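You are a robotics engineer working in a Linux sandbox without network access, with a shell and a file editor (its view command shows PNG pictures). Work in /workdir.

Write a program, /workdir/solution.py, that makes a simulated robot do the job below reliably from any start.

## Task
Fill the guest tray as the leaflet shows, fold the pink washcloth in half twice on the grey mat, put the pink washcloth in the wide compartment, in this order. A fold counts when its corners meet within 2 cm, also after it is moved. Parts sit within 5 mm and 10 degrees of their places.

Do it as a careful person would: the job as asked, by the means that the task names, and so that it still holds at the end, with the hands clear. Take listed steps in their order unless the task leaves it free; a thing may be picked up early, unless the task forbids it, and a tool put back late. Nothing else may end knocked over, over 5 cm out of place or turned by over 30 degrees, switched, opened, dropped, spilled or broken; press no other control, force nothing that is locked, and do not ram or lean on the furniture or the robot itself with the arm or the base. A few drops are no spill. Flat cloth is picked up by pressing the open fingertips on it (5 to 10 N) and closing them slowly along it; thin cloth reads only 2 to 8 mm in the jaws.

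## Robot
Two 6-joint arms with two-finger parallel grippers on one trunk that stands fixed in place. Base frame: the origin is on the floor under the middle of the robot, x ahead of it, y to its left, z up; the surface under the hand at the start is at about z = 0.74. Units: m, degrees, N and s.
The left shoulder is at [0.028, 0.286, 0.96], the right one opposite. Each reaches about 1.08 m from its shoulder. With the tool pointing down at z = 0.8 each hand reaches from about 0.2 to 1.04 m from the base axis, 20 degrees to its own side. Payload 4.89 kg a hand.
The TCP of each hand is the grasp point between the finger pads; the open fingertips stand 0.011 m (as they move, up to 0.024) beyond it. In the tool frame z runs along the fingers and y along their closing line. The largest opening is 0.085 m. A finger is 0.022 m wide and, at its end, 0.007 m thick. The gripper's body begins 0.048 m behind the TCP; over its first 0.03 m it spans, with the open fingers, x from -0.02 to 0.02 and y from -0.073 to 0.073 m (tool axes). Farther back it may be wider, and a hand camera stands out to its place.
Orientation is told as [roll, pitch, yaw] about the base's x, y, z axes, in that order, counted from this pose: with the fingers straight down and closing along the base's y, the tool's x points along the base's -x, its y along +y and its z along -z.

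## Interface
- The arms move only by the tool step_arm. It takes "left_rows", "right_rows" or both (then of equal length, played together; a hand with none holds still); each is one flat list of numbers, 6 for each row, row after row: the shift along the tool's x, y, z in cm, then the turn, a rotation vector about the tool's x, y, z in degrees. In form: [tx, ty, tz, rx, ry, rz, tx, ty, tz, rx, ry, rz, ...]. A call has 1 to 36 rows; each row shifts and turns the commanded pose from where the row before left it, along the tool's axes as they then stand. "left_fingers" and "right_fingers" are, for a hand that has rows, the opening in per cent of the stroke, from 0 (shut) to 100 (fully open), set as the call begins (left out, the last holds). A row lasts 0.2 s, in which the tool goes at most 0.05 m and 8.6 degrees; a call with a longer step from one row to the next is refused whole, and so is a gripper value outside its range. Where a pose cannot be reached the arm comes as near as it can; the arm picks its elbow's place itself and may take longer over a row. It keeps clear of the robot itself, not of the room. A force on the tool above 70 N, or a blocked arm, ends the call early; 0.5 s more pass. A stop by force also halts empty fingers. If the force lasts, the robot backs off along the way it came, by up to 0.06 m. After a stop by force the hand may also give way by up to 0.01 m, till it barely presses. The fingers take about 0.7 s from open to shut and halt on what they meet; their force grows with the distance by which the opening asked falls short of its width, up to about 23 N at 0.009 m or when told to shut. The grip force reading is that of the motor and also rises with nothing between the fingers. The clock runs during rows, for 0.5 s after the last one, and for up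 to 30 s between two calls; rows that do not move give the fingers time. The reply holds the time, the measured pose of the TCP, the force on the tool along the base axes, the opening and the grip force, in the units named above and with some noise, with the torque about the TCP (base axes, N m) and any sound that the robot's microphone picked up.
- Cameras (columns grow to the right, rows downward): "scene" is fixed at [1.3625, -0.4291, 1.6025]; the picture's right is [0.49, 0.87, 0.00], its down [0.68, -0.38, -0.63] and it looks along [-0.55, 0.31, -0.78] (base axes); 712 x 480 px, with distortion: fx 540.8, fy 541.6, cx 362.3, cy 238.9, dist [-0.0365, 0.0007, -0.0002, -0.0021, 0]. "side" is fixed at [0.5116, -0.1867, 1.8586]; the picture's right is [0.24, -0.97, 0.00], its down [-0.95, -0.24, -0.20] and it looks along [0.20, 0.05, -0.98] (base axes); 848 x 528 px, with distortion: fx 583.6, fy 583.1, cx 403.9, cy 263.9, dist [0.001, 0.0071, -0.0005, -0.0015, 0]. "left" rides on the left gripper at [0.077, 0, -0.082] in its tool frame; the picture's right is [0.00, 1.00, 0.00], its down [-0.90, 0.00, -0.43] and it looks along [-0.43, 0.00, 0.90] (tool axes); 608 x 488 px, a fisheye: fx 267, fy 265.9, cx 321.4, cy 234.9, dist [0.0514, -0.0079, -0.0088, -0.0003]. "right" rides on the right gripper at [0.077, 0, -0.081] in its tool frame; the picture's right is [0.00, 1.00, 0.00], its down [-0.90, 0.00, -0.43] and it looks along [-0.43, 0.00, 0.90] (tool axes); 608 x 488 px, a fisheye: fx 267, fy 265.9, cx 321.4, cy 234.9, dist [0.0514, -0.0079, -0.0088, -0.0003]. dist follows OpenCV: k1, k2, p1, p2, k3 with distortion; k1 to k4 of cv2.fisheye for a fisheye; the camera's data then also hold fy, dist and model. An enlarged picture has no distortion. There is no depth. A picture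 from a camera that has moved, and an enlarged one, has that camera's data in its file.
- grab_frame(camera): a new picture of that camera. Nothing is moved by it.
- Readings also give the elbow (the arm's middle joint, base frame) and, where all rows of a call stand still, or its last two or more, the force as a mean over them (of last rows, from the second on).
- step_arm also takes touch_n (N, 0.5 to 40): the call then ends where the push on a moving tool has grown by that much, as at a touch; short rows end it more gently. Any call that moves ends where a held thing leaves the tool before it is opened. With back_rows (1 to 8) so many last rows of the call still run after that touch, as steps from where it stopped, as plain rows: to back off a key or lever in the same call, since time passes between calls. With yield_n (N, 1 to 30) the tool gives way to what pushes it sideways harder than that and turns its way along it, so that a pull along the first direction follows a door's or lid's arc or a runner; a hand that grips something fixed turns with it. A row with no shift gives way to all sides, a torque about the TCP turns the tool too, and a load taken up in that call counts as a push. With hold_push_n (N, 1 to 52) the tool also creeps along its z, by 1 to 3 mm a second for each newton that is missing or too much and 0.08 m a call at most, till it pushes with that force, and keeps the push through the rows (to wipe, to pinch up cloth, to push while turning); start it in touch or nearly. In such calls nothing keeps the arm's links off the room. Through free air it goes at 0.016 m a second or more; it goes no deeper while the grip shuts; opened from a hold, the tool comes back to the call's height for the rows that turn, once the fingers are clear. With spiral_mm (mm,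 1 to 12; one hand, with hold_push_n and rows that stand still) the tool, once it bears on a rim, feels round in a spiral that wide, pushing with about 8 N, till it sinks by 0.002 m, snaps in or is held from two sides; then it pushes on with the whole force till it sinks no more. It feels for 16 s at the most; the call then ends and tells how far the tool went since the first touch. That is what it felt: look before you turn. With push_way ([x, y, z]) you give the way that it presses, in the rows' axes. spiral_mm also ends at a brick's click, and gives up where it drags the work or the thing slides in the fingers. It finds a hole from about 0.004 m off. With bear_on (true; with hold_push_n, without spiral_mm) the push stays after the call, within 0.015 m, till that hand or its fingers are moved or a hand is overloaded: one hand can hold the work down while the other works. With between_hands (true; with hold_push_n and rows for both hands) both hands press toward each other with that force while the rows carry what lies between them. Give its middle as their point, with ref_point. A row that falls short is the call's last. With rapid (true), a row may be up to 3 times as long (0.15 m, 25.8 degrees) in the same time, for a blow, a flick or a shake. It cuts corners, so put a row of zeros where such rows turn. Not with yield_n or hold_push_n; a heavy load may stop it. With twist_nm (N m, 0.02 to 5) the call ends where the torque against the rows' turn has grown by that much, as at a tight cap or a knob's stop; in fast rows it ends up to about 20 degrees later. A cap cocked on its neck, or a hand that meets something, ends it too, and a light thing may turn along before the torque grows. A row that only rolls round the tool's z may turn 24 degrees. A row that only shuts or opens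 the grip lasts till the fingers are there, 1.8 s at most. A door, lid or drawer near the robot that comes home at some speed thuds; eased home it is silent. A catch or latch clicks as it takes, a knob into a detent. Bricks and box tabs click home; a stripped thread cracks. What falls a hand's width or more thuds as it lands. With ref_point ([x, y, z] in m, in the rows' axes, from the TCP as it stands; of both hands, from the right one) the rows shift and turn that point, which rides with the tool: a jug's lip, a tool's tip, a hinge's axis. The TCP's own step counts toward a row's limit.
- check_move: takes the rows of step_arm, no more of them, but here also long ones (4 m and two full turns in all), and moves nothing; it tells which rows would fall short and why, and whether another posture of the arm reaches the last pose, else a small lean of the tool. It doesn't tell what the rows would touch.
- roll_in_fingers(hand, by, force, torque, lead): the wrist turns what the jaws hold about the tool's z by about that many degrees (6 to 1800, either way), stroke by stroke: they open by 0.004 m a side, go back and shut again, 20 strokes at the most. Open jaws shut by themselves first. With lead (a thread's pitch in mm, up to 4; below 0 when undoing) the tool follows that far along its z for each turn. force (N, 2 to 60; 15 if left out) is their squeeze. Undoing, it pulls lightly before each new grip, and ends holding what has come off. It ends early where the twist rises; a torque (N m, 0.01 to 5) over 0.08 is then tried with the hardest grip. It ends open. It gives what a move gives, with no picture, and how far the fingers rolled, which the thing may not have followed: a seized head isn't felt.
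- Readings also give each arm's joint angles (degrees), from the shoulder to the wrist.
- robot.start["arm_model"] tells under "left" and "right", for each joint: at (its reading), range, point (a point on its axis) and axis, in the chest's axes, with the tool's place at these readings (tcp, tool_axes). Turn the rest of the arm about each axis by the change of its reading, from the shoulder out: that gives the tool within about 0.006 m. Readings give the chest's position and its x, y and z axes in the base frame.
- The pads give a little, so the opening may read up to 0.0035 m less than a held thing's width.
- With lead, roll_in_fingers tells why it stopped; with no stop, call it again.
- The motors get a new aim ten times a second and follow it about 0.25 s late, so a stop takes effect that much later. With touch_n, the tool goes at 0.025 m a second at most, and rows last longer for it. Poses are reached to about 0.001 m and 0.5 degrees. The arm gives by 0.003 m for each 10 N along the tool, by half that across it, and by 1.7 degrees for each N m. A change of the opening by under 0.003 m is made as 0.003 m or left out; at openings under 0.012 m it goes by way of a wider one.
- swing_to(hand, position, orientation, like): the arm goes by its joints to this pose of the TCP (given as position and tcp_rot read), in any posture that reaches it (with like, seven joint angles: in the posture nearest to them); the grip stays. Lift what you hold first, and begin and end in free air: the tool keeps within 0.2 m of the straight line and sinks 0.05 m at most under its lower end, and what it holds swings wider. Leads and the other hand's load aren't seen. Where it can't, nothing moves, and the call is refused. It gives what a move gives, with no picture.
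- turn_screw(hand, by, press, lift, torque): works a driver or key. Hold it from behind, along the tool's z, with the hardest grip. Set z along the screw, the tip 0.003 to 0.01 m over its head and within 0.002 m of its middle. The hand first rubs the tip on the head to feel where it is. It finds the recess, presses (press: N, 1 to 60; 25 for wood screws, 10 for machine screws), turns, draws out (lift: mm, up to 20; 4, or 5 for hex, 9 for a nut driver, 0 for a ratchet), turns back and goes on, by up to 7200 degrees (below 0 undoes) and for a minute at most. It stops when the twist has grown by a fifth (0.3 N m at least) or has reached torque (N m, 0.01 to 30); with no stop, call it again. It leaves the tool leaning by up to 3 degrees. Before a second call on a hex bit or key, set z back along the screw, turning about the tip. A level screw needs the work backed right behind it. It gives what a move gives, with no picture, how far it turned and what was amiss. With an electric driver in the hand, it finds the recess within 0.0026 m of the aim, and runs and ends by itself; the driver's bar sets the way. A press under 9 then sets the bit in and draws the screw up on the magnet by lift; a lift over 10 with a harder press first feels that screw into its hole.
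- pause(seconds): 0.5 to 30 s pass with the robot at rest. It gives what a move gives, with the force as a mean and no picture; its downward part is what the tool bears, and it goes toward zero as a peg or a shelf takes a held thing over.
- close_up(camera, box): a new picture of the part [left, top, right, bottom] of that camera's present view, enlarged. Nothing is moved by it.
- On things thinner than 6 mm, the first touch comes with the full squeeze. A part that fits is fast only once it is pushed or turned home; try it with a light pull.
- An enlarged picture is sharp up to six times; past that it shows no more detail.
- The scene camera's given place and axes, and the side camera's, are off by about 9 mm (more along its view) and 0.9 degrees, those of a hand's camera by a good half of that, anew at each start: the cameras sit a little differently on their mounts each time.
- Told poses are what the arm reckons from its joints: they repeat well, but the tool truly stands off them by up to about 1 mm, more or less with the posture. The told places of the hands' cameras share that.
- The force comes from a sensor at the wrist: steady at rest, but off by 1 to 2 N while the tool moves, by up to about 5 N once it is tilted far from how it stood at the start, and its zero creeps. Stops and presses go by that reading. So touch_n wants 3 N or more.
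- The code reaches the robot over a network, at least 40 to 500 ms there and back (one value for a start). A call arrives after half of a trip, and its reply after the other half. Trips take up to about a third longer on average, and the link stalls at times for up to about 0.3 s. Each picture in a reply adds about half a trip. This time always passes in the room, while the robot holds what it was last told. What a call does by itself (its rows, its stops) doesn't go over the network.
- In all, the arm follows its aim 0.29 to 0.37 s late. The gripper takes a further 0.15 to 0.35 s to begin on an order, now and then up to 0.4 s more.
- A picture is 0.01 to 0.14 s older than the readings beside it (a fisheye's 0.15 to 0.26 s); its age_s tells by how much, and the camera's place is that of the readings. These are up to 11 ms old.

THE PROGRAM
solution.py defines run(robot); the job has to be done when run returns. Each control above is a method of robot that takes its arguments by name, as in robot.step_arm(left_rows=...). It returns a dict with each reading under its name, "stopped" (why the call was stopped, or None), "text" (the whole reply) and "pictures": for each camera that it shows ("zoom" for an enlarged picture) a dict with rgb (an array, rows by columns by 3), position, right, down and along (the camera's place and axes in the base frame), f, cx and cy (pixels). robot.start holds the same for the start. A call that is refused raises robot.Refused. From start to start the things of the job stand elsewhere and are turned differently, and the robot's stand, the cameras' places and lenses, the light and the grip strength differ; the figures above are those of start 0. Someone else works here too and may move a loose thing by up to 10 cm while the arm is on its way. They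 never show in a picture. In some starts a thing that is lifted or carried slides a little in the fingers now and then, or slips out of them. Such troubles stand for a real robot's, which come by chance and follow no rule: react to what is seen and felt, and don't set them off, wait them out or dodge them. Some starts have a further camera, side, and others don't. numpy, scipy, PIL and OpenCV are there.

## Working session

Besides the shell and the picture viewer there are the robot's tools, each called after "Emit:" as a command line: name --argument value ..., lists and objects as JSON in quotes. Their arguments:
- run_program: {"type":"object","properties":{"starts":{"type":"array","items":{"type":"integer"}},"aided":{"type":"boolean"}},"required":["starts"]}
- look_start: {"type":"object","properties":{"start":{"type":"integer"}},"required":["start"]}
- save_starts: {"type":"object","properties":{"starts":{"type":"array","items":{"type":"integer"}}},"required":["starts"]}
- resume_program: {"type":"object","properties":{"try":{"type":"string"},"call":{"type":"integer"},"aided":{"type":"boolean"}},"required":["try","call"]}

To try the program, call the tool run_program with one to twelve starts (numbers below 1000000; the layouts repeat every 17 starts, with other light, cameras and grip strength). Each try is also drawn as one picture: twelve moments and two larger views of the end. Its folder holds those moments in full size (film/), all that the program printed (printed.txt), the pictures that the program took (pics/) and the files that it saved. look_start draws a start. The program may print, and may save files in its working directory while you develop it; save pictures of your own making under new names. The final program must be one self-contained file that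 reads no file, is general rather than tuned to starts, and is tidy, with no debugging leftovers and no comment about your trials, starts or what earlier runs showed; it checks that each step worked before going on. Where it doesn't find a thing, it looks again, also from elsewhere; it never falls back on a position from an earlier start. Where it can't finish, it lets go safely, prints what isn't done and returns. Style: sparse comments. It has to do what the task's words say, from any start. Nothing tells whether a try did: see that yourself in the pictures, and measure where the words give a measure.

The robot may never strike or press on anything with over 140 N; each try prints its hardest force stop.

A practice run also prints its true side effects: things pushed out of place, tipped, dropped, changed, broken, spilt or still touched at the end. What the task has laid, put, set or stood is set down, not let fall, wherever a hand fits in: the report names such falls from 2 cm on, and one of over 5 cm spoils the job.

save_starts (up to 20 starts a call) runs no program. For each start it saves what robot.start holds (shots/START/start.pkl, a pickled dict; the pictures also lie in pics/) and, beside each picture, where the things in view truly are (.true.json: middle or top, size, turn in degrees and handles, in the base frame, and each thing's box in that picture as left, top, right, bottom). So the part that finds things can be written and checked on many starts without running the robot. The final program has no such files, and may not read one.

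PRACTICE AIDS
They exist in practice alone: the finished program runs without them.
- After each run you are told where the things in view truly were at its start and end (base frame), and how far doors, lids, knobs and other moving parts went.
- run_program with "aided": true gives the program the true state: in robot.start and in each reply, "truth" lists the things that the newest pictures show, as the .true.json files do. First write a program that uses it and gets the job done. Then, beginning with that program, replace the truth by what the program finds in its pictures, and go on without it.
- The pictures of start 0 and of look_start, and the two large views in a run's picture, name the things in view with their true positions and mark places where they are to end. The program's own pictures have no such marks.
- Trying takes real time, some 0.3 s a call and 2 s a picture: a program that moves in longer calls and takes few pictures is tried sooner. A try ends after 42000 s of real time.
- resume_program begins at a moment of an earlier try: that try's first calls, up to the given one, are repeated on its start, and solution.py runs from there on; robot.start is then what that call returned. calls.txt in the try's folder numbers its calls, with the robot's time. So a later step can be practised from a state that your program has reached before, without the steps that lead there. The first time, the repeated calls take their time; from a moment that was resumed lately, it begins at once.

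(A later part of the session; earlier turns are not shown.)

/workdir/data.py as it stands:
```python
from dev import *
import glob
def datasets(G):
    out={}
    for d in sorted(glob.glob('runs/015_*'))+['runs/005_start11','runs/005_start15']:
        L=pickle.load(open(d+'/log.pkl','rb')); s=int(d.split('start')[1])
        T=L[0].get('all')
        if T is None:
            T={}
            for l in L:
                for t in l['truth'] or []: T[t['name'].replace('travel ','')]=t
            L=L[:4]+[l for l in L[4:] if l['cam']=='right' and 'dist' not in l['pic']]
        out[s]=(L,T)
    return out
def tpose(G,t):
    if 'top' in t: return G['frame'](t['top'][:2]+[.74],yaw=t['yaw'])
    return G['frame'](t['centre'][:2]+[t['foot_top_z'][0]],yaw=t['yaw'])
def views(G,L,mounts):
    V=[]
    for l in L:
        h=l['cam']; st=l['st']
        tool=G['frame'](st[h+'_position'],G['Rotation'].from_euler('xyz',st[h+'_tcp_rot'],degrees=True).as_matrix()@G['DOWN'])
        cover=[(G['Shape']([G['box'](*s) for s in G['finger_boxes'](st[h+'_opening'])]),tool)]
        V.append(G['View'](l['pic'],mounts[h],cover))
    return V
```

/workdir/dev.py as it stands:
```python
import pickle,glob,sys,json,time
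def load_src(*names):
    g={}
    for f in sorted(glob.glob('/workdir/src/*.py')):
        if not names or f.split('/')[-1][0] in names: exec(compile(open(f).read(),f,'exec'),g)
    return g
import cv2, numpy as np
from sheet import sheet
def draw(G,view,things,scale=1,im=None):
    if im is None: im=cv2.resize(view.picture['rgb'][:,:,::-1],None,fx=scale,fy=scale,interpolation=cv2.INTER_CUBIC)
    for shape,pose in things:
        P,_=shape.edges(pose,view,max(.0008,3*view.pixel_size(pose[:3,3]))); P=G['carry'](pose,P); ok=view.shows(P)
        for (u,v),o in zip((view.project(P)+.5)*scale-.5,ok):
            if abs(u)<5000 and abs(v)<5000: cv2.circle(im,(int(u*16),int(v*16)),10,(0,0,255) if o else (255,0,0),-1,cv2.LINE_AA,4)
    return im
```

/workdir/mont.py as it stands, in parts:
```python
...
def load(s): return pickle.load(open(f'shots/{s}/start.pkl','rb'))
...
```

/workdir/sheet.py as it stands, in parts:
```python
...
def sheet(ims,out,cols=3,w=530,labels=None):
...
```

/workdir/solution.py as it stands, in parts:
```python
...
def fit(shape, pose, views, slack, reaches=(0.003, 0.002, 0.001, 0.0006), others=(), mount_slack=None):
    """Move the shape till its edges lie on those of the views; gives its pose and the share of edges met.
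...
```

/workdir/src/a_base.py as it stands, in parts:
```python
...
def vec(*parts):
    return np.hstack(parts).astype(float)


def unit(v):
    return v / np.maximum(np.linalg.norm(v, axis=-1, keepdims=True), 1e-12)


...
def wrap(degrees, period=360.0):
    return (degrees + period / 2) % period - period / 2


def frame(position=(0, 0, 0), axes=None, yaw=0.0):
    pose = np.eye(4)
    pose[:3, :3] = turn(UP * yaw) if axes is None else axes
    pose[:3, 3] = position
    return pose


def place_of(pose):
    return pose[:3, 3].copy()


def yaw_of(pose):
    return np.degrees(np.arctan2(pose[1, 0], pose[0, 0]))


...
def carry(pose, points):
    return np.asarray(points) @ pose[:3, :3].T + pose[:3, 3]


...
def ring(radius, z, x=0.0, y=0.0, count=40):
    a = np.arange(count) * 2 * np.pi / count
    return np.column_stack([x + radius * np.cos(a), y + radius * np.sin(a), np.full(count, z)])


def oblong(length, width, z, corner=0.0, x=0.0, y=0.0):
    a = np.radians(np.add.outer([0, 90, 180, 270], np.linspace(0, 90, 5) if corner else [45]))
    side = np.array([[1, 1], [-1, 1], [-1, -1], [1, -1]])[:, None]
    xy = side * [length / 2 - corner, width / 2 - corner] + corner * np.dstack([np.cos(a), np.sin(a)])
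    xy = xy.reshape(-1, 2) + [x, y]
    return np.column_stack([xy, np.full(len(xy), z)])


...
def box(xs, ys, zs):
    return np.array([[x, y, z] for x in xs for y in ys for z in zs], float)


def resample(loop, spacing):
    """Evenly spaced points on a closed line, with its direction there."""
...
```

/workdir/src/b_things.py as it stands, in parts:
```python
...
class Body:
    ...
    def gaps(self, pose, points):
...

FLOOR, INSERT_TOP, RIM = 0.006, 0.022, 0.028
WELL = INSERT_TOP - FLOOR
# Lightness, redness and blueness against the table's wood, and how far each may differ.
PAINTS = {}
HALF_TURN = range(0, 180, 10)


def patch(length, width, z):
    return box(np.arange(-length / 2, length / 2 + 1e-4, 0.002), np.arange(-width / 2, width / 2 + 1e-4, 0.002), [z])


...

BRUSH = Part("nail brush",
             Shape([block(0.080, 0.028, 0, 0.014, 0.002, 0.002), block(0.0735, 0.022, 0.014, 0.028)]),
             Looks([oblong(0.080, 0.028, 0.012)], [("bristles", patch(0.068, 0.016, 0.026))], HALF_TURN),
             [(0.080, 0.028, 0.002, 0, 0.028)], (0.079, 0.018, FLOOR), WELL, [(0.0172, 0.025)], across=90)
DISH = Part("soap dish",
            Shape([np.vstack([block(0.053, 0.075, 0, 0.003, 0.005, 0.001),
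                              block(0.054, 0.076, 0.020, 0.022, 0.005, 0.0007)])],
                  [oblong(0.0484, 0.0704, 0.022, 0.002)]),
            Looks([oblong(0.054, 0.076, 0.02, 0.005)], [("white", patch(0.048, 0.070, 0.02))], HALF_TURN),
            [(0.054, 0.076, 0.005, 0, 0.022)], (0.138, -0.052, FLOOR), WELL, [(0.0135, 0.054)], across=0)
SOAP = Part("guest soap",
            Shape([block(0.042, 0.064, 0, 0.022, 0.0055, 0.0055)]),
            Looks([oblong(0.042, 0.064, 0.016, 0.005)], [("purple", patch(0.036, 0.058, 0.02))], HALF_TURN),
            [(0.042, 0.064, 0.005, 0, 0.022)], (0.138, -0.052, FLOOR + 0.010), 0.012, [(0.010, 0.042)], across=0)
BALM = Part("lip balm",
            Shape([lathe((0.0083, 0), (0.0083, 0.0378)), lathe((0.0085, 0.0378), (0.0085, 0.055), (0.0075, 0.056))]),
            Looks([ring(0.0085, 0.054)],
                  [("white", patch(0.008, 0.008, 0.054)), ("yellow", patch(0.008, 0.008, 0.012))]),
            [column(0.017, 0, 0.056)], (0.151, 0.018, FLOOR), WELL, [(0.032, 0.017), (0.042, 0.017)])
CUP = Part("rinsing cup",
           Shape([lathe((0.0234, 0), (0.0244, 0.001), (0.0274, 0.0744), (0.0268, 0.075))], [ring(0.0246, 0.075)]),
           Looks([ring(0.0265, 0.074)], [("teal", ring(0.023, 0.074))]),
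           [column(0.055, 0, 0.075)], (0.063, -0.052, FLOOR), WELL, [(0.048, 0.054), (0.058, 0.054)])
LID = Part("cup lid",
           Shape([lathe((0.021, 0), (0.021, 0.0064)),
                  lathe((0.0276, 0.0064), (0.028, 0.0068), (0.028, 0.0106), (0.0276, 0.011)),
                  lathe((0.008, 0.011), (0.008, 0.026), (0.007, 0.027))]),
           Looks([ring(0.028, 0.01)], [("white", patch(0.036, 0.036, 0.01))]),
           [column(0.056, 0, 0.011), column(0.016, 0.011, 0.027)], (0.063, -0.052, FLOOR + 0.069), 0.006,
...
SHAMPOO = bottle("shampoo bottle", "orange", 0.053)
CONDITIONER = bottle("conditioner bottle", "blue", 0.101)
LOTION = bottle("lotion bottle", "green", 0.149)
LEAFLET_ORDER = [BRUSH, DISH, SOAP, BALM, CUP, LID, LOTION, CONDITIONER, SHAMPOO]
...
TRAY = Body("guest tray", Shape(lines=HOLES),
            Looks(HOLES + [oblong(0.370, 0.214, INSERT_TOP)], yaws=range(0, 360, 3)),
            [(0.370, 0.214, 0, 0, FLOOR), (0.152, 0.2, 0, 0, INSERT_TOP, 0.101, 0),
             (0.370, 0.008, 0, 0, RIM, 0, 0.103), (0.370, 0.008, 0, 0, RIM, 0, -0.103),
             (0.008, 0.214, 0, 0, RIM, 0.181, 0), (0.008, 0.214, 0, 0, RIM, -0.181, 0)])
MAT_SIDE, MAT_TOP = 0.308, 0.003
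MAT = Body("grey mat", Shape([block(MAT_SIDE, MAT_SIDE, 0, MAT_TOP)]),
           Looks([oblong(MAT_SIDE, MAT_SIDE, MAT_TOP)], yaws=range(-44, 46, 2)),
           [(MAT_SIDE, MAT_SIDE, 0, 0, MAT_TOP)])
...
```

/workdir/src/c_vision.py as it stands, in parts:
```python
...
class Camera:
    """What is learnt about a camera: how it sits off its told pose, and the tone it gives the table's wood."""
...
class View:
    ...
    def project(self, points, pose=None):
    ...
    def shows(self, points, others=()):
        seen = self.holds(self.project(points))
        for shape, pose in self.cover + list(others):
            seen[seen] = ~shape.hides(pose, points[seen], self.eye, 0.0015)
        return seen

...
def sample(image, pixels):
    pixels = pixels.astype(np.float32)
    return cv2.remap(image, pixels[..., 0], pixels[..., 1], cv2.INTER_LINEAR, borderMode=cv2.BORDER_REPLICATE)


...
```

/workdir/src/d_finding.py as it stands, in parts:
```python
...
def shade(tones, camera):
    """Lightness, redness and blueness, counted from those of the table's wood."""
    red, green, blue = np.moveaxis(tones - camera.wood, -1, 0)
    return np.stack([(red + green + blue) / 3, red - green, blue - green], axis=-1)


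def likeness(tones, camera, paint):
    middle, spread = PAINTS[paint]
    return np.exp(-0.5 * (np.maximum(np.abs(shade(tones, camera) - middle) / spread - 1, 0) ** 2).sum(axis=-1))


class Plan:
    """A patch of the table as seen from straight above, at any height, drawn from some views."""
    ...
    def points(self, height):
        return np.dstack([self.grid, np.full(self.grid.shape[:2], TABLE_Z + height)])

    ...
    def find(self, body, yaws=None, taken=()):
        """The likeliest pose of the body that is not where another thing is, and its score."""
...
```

View /workdir/v/s.png

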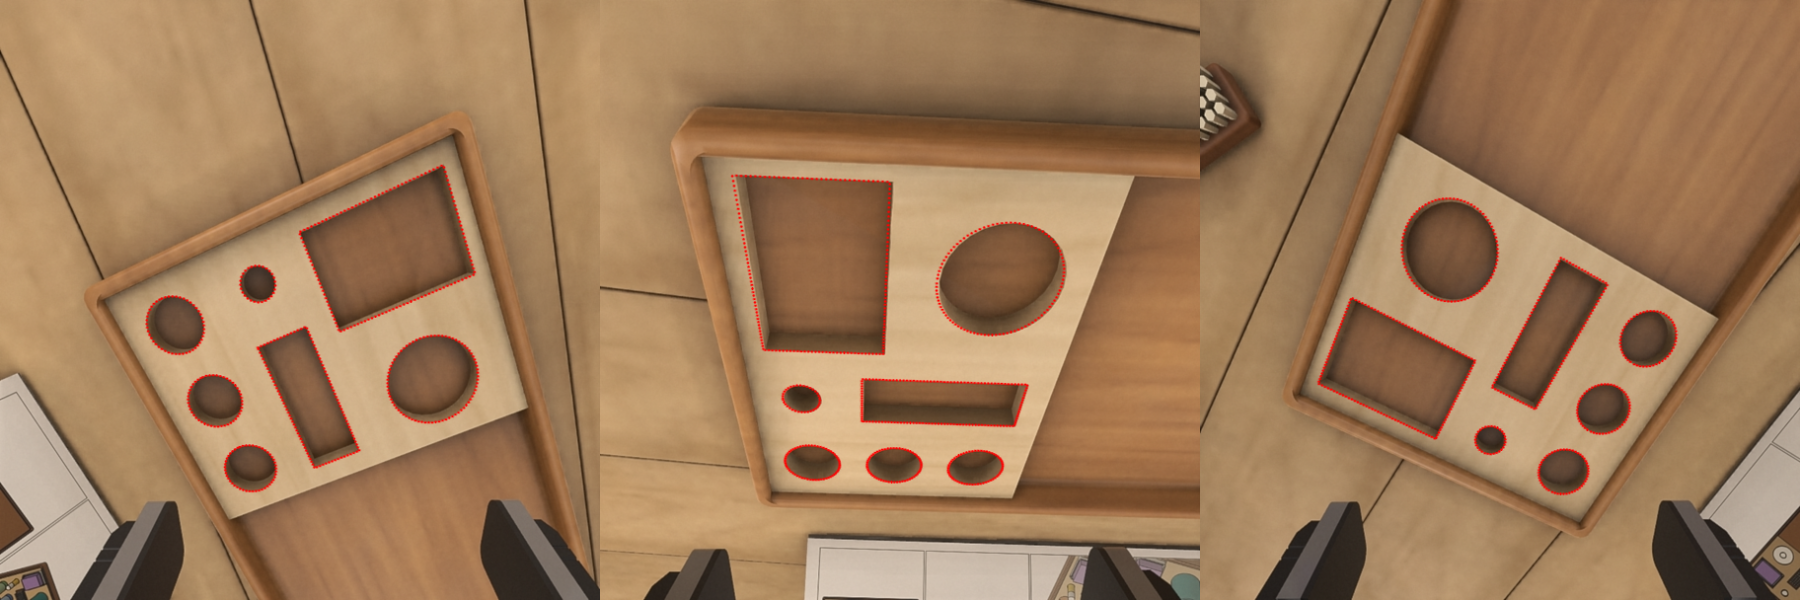

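```bash
cd /workdir && sed -i 's/FLOOR, INSERT_TOP, RIM = 0.006, 0.022, 0.028/FLOOR, INSERT_TOP, RIM = 0.006, 0.020, 0.028/' src/b_things.py && cat > t4.py <<'E'
from data import *
G=load_src('a','b','c','d'); globals().update(G)
D=datasets(G); C=pickle.load(open('cal.pkl','rb')); out={}
np.set_printoptions(precision=2,suppress=True,linewidth=200)
MOUNT=(0.004,0.004,0.006,0.5,0.5,0.5); FLAT=(0.01,0.01,0.001,0,0,3)
S={}
probes={'orange':(SHAMPOO,[ring(.012,.058)]),'blue':(CONDITIONER,[ring(.012,.058)]),'green':(LOTION,[ring(.012,.058)]),'cap':(LOTION,[patch(.006,.006,.08)]),
 'yellow':(BALM,[patch(.006,.006,.012)]),'teal':(CUP,[ring(.023,.074)]),'purple':(SOAP,[patch(.03,.05,.02)]),'dish':(DISH,[patch(.04,.06,.02)]),'lid':(LID,[patch(.036,.036,.01)]),'bristles':(BRUSH,[patch(.068,.016,.026)]),
 'pink':(MAT,[patch(.2,.2,.008)]),'grey':(MAT,[resample(oblong(.3,.3,.003),.004)[0]]),'insert':(TRAY,[patch(.02,.01,.02)+[.12,.042,0]]),'tray':(TRAY,[patch(.15,.15,.006)+[-.076,0,0]])}
for s,(L,T) in D.items():
    cams={'left':Camera(),'right':Camera()}; cams['right'].mount[:]=C[s][1]; V=views(G,L,cams); Lf=[V[1],V[3]]
    tray,sh=fit(TRAY.shape,frame(vec(C[s][2][:2,3],.74),yaw=yaw_of(C[s][2])),V[4:],(.01,.01,.0005,0,0,3),(.002,.001,.0006,.0006),mount_slack=MOUNT)
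    mat,ms=Plan(Lf,(.55,-.2),(1.2,.55),.003).find(MAT); mat,a=fit(MAT.shape,mat,Lf,FLAT,(.005,.003,.002))
    tm=tpose(G,T['grey mat']); tm=frame(place_of(tm))
    fit(MAT.shape,tm,Lf,np.zeros(6),(.003,.003,.002,.002),mount_slack=MOUNT,seen=[mat]*2)
    P=box(np.arange(.66,1.0,.01),np.arange(-.5,.5,.01),[.74]); P=P[(TRAY.gaps(tray,P)>.01)&(MAT.gaps(tm,P)>.01)]
    for h in cams:
        vs=[v for v,l in zip(V[:4],L) if l['cam']==h]
        w=[np.median(sample(v.tones,v.project(P[v.shows(P)&(unit(v.eye-P)[:,2]>.7)])[None])[0],0) for v in vs]
        cams[h].wood=np.mean(w,0)
        if h=='right': print(s,np.exp(w[0])-20,np.exp(w[1])-20,end=' ')
        else: print(s,np.exp(w[0])-20,np.exp(w[1])-20,end=' | ')
    print()
    out[s]=({h:(c.mount,c.wood) for h,c in cams.items()},tray,tm)
    for n,(b,ps) in probes.items():
        pose=tpose(G,T[b.name]); p=carry(pose,ps[0])
        for v in V[:4]:
            c=unit(v.eye-p.mean(0))[2]
            if c>.75 and v.shows(p).all() and not (n=='yellow' and c>.95):
                S.setdefault(n,[]).append(shade(sample(v.tones,v.project(p)[None])[0],v.camera))
pickle.dump(out,open('cal2.pkl','wb')); pickle.dump(S,open('paint.pkl','wb'))
import matplotlib; matplotlib.use('Agg'); import matplotlib.pyplot as plt
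f,ax=plt.subplots(1,2,figsize=(16,8))
col=dict(orange='orange',blue='b',green='g',cap='gray',yellow='y',teal='c',purple='m',dish='silver',lid='lightgray',bristles='k',pink='r',grey='slategray',insert='wheat',tray='brown')
for n,x in S.items():
    x=np.vstack(x); x=x[np.random.permutation(len(x))[:500]]
    ax[0].plot(x[:,1],x[:,2],'.',c=col[n],ms=3,label=n); ax[1].plot(x[:,0],x[:,2],'.',c=col[n],ms=3)
ax[0].legend(); [a.grid() for a in ax]; plt.tight_layout(); plt.savefig('v/s.png',dpi=90)
E
python3 t4.py 2>&1 | tail -22; python3 -c "
import pickle,numpy as np
np.set_printoptions(precision=2,suppress=True)
for n,x in pickle.load(open('/workdir/paint.pkl','rb')).items():
    m=np.array([np.median(a,0) for a in x]); a=np.vstack(x); print(n,len(x),np.median(m,0),m.std(0),np.percentile(a,10,0),np.percentile(a,90,0))"
```

```text
17 [192.23 173.77 138.97] [204.57 185.14 148.45] | 17 [139.34 123.76  97.91] [154.21 138.72 109.76] 
18 [188.46 151.27 108.55] [205.81 163.88 116.44] | 18 [199.31 163.27 121.57] [193.84 160.46 117.78] 
19 [176.94 148.44 111.15] [188.16 158.32 117.81] | 19 [158.85 135.78 103.9 ] [171.53 147.47 112.  ] 
20 [184.48 156.25 113.09] [184.99 155.52 110.52] | 20 [195.02 145.77  98.24] [192.51 144.6   98.87] 
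21 [170.35 144.22 108.09] [170.33 144.08 106.27] | 21 [186.07 149.46 108.36] [179.34 144.51 107.67] 
22 [188.6  155.65 117.52] [188.25 154.4  114.31] | 22 [217.97 180.19 134.63] [222.02 184.65 140.11] 
23 [172.32 155.89 119.84] [167.42 150.83 113.92] | 23 [201.28 166.18 120.32] [188.46 155.57 114.84] 
26 [164.46 144.78 116.91] [173.93 153.02 123.51] | 26 [165.74 148.78 119.66] [173.99 153.87 124.06] 
27 [201.87 172.41 127.52] [207.68 175.77 129.09] | 27 [195.27 159.17 113.91] [211.87 173.38 125.02] 
29 [185.22 151.86 111.83] [197.11 161.66 116.75] | 29 [206.05 172.89 134.32] [195.15 162.34 128.1 ] 
30 [167.19 140.19 107.71] [179.67 150.62 113.39] | 30 [175.35 147.92 109.87] [182.93 155.98 118.19] 
31 [166.24 143.28 113.59] [170.07 145.76 113.45] | 31 [182.76 152.7  116.88] [169.84 142.96 111.63] 
11 [168.76 148.32 109.61] [188.3  165.07 122.21] | 11 [186.17 167.57 126.04] [193.68 172.51 129.86] 
15 [191.55 154.72 110.74] [175.11 141.75 101.65] | 15 [180.9  146.49 105.76] [182.97 148.47 107.94] 
Traceback (most recent call last):
  File "/workdir/t4.py", line 32, in <module>
    import matplotlib; matplotlib.use('Agg'); import matplotlib.pyplot as plt
    ^^^^^^^^^^^^^^^^^
ModuleNotFoundError: No module named 'matplotlib'
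orange 31 [-0.19  0.23 -0.26] [0.08 0.05 0.07] [-0.36 -0.14 -0.49] [0.37 0.31 0.21]
blue 30 [-0.17 -0.35  0.46] [0.09 0.05 0.05] [-0.34 -0.47  0.22] [ 0.39 -0.14  0.53]
green 31 [-0.2  -0.34 -0.09] [0.1  0.02 0.03] [-0.36 -0.43 -0.18] [ 0.37 -0.14  0.22]
cap 30 [ 0.38 -0.14  0.23] [0.04 0.01 0.02] [ 0.32 -0.16  0.21] [ 0.44 -0.13  0.24]
yellow 21 [-0.23  0.03 -0.66] [0.17 0.03 0.15] [-0.54 -0.   -0.75] [-0.05  0.07 -0.27]
teal 29 [-0.79 -0.83  0.22] [0.11 0.07 0.01] [-1.22 -0.93  0.19] [-0.5  -0.52  0.24]
purple 33 [ 0.13 -0.    0.5 ] [0.05 0.01 0.01] [ 0.07 -0.01  0.48] [0.21 0.01 0.51]
dish 38 [ 0.29 -0.15  0.22] [0.06 0.01 0.01] [ 0.1  -0.15  0.21] [ 0.39 -0.13  0.23]
lid 23 [ 0.38 -0.14  0.22] [0.04 0.02 0.02] [ 0.25 -0.16  0.21] [ 0.43 -0.13  0.25]
bristles 29 [-0.03 -0.1   0.11] [0.08 0.01 0.02] [-0.23 -0.11  0.07] [ 0.14 -0.07  0.13]
pink 5 [-0.1   0.22  0.12] [0.01 0.01 0.01] [-0.12  0.2   0.12] [-0.07  0.23  0.14]
insert 25 [ 0.23 -0.04  0.03] [0.03 0.03 0.01] [ 0.19 -0.08  0.01] [ 0.29 -0.02  0.05]
tray 22 [-0.1   0.11 -0.09] [0.06 0.02 0.03] [-0.2   0.08 -0.13] [-0.02  0.13 -0.05]
```

```bash
cd /workdir && python3 - <<'E'
s=open('src/b_things.py').read()
s=s.replace('PAINTS = {}','''PAINTS = {
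    "white": ((0.3, -0.14, 0.22), (0.25, 0.06, 0.07)), "bristles": ((0.0, -0.1, 0.11), (0.4, 0.04, 0.05)),
    "orange": ((-0.2, 0.26, -0.32), (0.3, 0.08, 0.13)), "blue": ((-0.17, -0.38, 0.47), (0.3, 0.13, 0.12)),
    "green": ((-0.2, -0.35, -0.1), (0.3, 0.11, 0.12)), "yellow": ((-0.2, 0.03, -0.62), (0.35, 0.08, 0.2)),
    "teal": ((-0.8, -0.8, 0.22), (0.55, 0.3, 0.12)), "purple": ((0.1, 0.0, 0.5), (0.35, 0.07, 0.1)),
    "pink": ((-0.2, 0.24, 0.12), (0.45, 0.1, 0.07))}''')
open('src/b_things.py','w').write(s)
s=open('src/d_finding.py').read()
s=s.replace("np.exp(-0.5 * (np.maximum(np.abs(shade","np.exp(-2 * (np.maximum(np.abs(shade")
open('src/d_finding.py','w').write(s)
E
cat > t5.py <<'E'
from data import *
G=load_src('a','b','c','d'); globals().update(G)
D=datasets(G); C=pickle.load(open('cal2.pkl','rb'))
np.set_printoptions(precision=1,suppress=True,linewidth=200)
for s,(L,T) in D.items():
    cams={'left':Camera(),'right':Camera()}
    for h in cams: cams[h].mount[:],cams[h].wood=C[s][0][h]
    V=views(G,L,cams)[:4]; t0=time.time(); plan=Plan(V,(.5,-.68),(1.05,.6)); txt=''
    for b in LEAFLET_ORDER:
        taken=[(TRAY,C[s][1])]
        p,sc=plan.find(b,taken=taken); p2,sc2=plan.find(b,taken=taken+[(CUP,p)])
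        e=np.linalg.norm((place_of(p)-place_of(tpose(G,T[b.name])))[:2])*1e3
        txt+=' %s %.2f/%.2f e%.0f%s|'%(b.name.split()[0 if 'bottle' in b.name else 1][:5],sc,sc2,e,'' if b.across is None else ' %.0f'%wrap(yaw_of(p)-T[b.name]['yaw'],180))
    print(s,'%.1f'%(time.time()-t0),txt)
E
python3 t5.py
```

```text
17 5.3  brush 0.53/0.49 e3 -1| dish 0.70/0.44 e2 -1| soap 0.83/0.16 e1 -4| balm 0.51/0.04 e1| cup 0.87/0.12 e1| lid 0.92/0.44 e2| lotio 0.49/0.08 e2| condi 0.66/0.06 e1| shamp 0.46/0.08 e1|
18 5.1  brush 0.40/0.39 e2 -4| dish 0.72/0.34 e0 3| soap 0.79/0.18 e3 -3| balm 0.54/0.03 e2| cup 0.85/0.10 e1| lid 0.90/0.42 e0| lotio 0.60/0.06 e2| condi 0.45/0.07 e2| shamp 0.44/0.07 e1|
19 5.0  brush 0.53/0.41 e2 2| dish 0.71/0.36 e0 -3| soap 0.84/0.16 e1 3| balm 0.55/0.04 e1| cup 0.84/0.16 e1| lid 0.91/0.50 e1| lotio 0.63/0.08 e1| condi 0.62/0.08 e1| shamp 0.48/0.08 e1|
20 4.9  brush 0.50/0.42 e4 -2| dish 0.73/0.32 e2 3| soap 0.80/0.16 e1 -3| balm 0.59/0.05 e1| cup 0.85/0.11 e1| lid 0.93/0.51 e1| lotio 0.60/0.08 e1| condi 0.47/0.08 e1| shamp 0.64/0.07 e2|
21 5.1  brush 0.47/0.39 e2 -2| dish 0.66/0.32 e3 0| soap 0.76/0.15 e4 2| balm 0.28/0.04 e1| cup 0.79/0.12 e2| lid 0.88/0.42 e1| lotio 0.48/0.07 e1| condi 0.52/0.06 e1| shamp 0.33/0.07 e1|
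22 5.2  brush 0.49/0.40 e3 4| dish 0.64/0.37 e1 -4| soap 0.79/0.14 e1 -3| balm 0.65/0.04 e1| cup 0.86/0.09 e1| lid 0.78/0.47 e2| lotio 0.67/0.08 e1| condi 0.62/0.08 e1| shamp 0.45/0.08 e1|
23 5.0  brush 0.44/0.39 e2 -4| dish 0.74/0.34 e0 -2| soap 0.76/0.20 e2 -3| balm 0.55/0.03 e1| cup 0.88/0.09 e1| lid 0.90/0.46 e0| lotio 0.50/0.07 e2| condi 0.53/0.07 e1| shamp 0.47/0.06 e1|
26 5.3  brush 0.47/0.36 e3 0| dish 0.74/0.38 e1 -1| soap 0.78/0.15 e1 -2| balm 0.43/0.04 e2| cup 0.87/0.10 e1| lid 0.92/0.35 e1| lotio 0.59/0.08 e0| condi 0.54/0.08 e1| shamp 0.60/0.07 e1|
27 4.9  brush 0.43/0.35 e1 -6| dish 0.74/0.34 e1 -5| soap 0.84/0.13 e1 0| balm 0.56/0.04 e3| cup 0.82/0.12 e2| lid 0.92/0.49 e1| lotio 0.55/0.07 e0| condi 0.54/0.07 e1| shamp 0.47/0.07 e2|
29 4.9  brush 0.53/0.48 e1 4| dish 0.63/0.41 e2 -5| soap 0.79/0.22 e1 1| balm 0.55/0.04 e1| cup 0.83/0.16 e1| lid 0.89/0.34 e1| lotio 0.43/0.07 e1| condi 0.59/0.07 e1| shamp 0.46/0.07 e1|
30 4.7  brush 0.48/0.41 e3 2| dish 0.80/0.37 e1 -0| soap 0.79/0.13 e1 -4| balm 0.52/0.03 e1| cup 0.87/0.12 e2| lid 0.91/0.50 e2| lotio 0.66/0.07 e1| condi 0.60/0.08 e1| shamp 0.42/0.08 e1|
31 4.7  brush 0.49/0.41 e0 0| dish 0.68/0.33 e1 -3| soap 0.83/0.13 e2 -1| balm 0.63/0.04 e2| cup 0.88/0.12 e2| lid 0.92/0.49 e2| lotio 0.47/0.07 e1| condi 0.59/0.07 e1| shamp 0.47/0.07 e1|
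11 4.8  brush 0.45/0.42 e3 2| dish 0.77/0.41 e1 -4| soap 0.75/0.25 e1 4| balm 0.58/0.04 e1| cup 0.84/0.14 e1| lid 0.90/0.47 e1| lotio 0.58/0.08 e3| condi 0.48/0.08 e2| shamp 0.52/0.07 e1|
15 4.6  brush 0.49/0.40 e4 1| dish 0.72/0.32 e1 4| soap 0.80/0.12 e2 -2| balm 0.63/0.05 e1| cup 0.87/0.11 e0| lid 0.86/0.47 e0| lotio 0.68/0.08 e1| condi 0.56/0.08 e2| shamp 0.60/0.08 e1|
```

```bash
cd /workdir && cat > t6.py <<'E'
from data import *
G=load_src('a','b','c','d'); globals().update(G)
D=datasets(G); C=pickle.load(open('cal2.pkl','rb')); ims=[]
np.set_printoptions(precision=3,suppress=True,linewidth=200)
for s,(L,T) in list(D.items())[:6]:
    cams={'left':Camera(),'right':Camera()}
    for h in cams: cams[h].mount[:],cams[h].wood=C[s][0][h]
    V=views(G,L,cams)[:4]; plan=Plan(V,(.5,-.68),(1.05,.6)); txt=''
    for b in (BRUSH,DISH,LID):
        taken=[(TRAY,C[s][1])]+[(q,tpose(G,T[q.name])) for q in LEAFLET_ORDER]
        p,sc=plan.find(b,taken=taken); txt+=' %.2f %s'%(sc,place_of(p)[:2])
    print(s,txt)
    m=np.array(T['nail brush']['centre'][:2]); q=Plan(V,m-.06,m+.06,.0005)
    for v in (V[0],V[2]): ims.append(sample(v.picture['rgb'],v.project(q.points(.02)))[:,:,::-1])
sheet(ims,'v/s.png',6,240)
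E
python3 t6.py
```

```text
17  0.49 [0.776 0.556] 0.44 [0.744 0.55 ] 0.22 [0.618 0.544]
18  0.39 [ 0.588 -0.414] 0.33 [ 0.634 -0.578] 0.23 [0.75  0.588]
19  0.41 [0.794 0.508] 0.34 [0.78  0.504] 0.21 [0.696 0.496]
20  0.42 [ 0.678 -0.604] 0.32 [ 0.632 -0.578] 0.21 [0.752 0.59 ]
21  0.39 [ 0.546 -0.642] 0.31 [0.756 0.586] 0.21 [0.744 0.59 ]
22  0.40 [0.588 0.492] 0.30 [ 0.564 -0.644] 0.20 [0.612 0.028]
```

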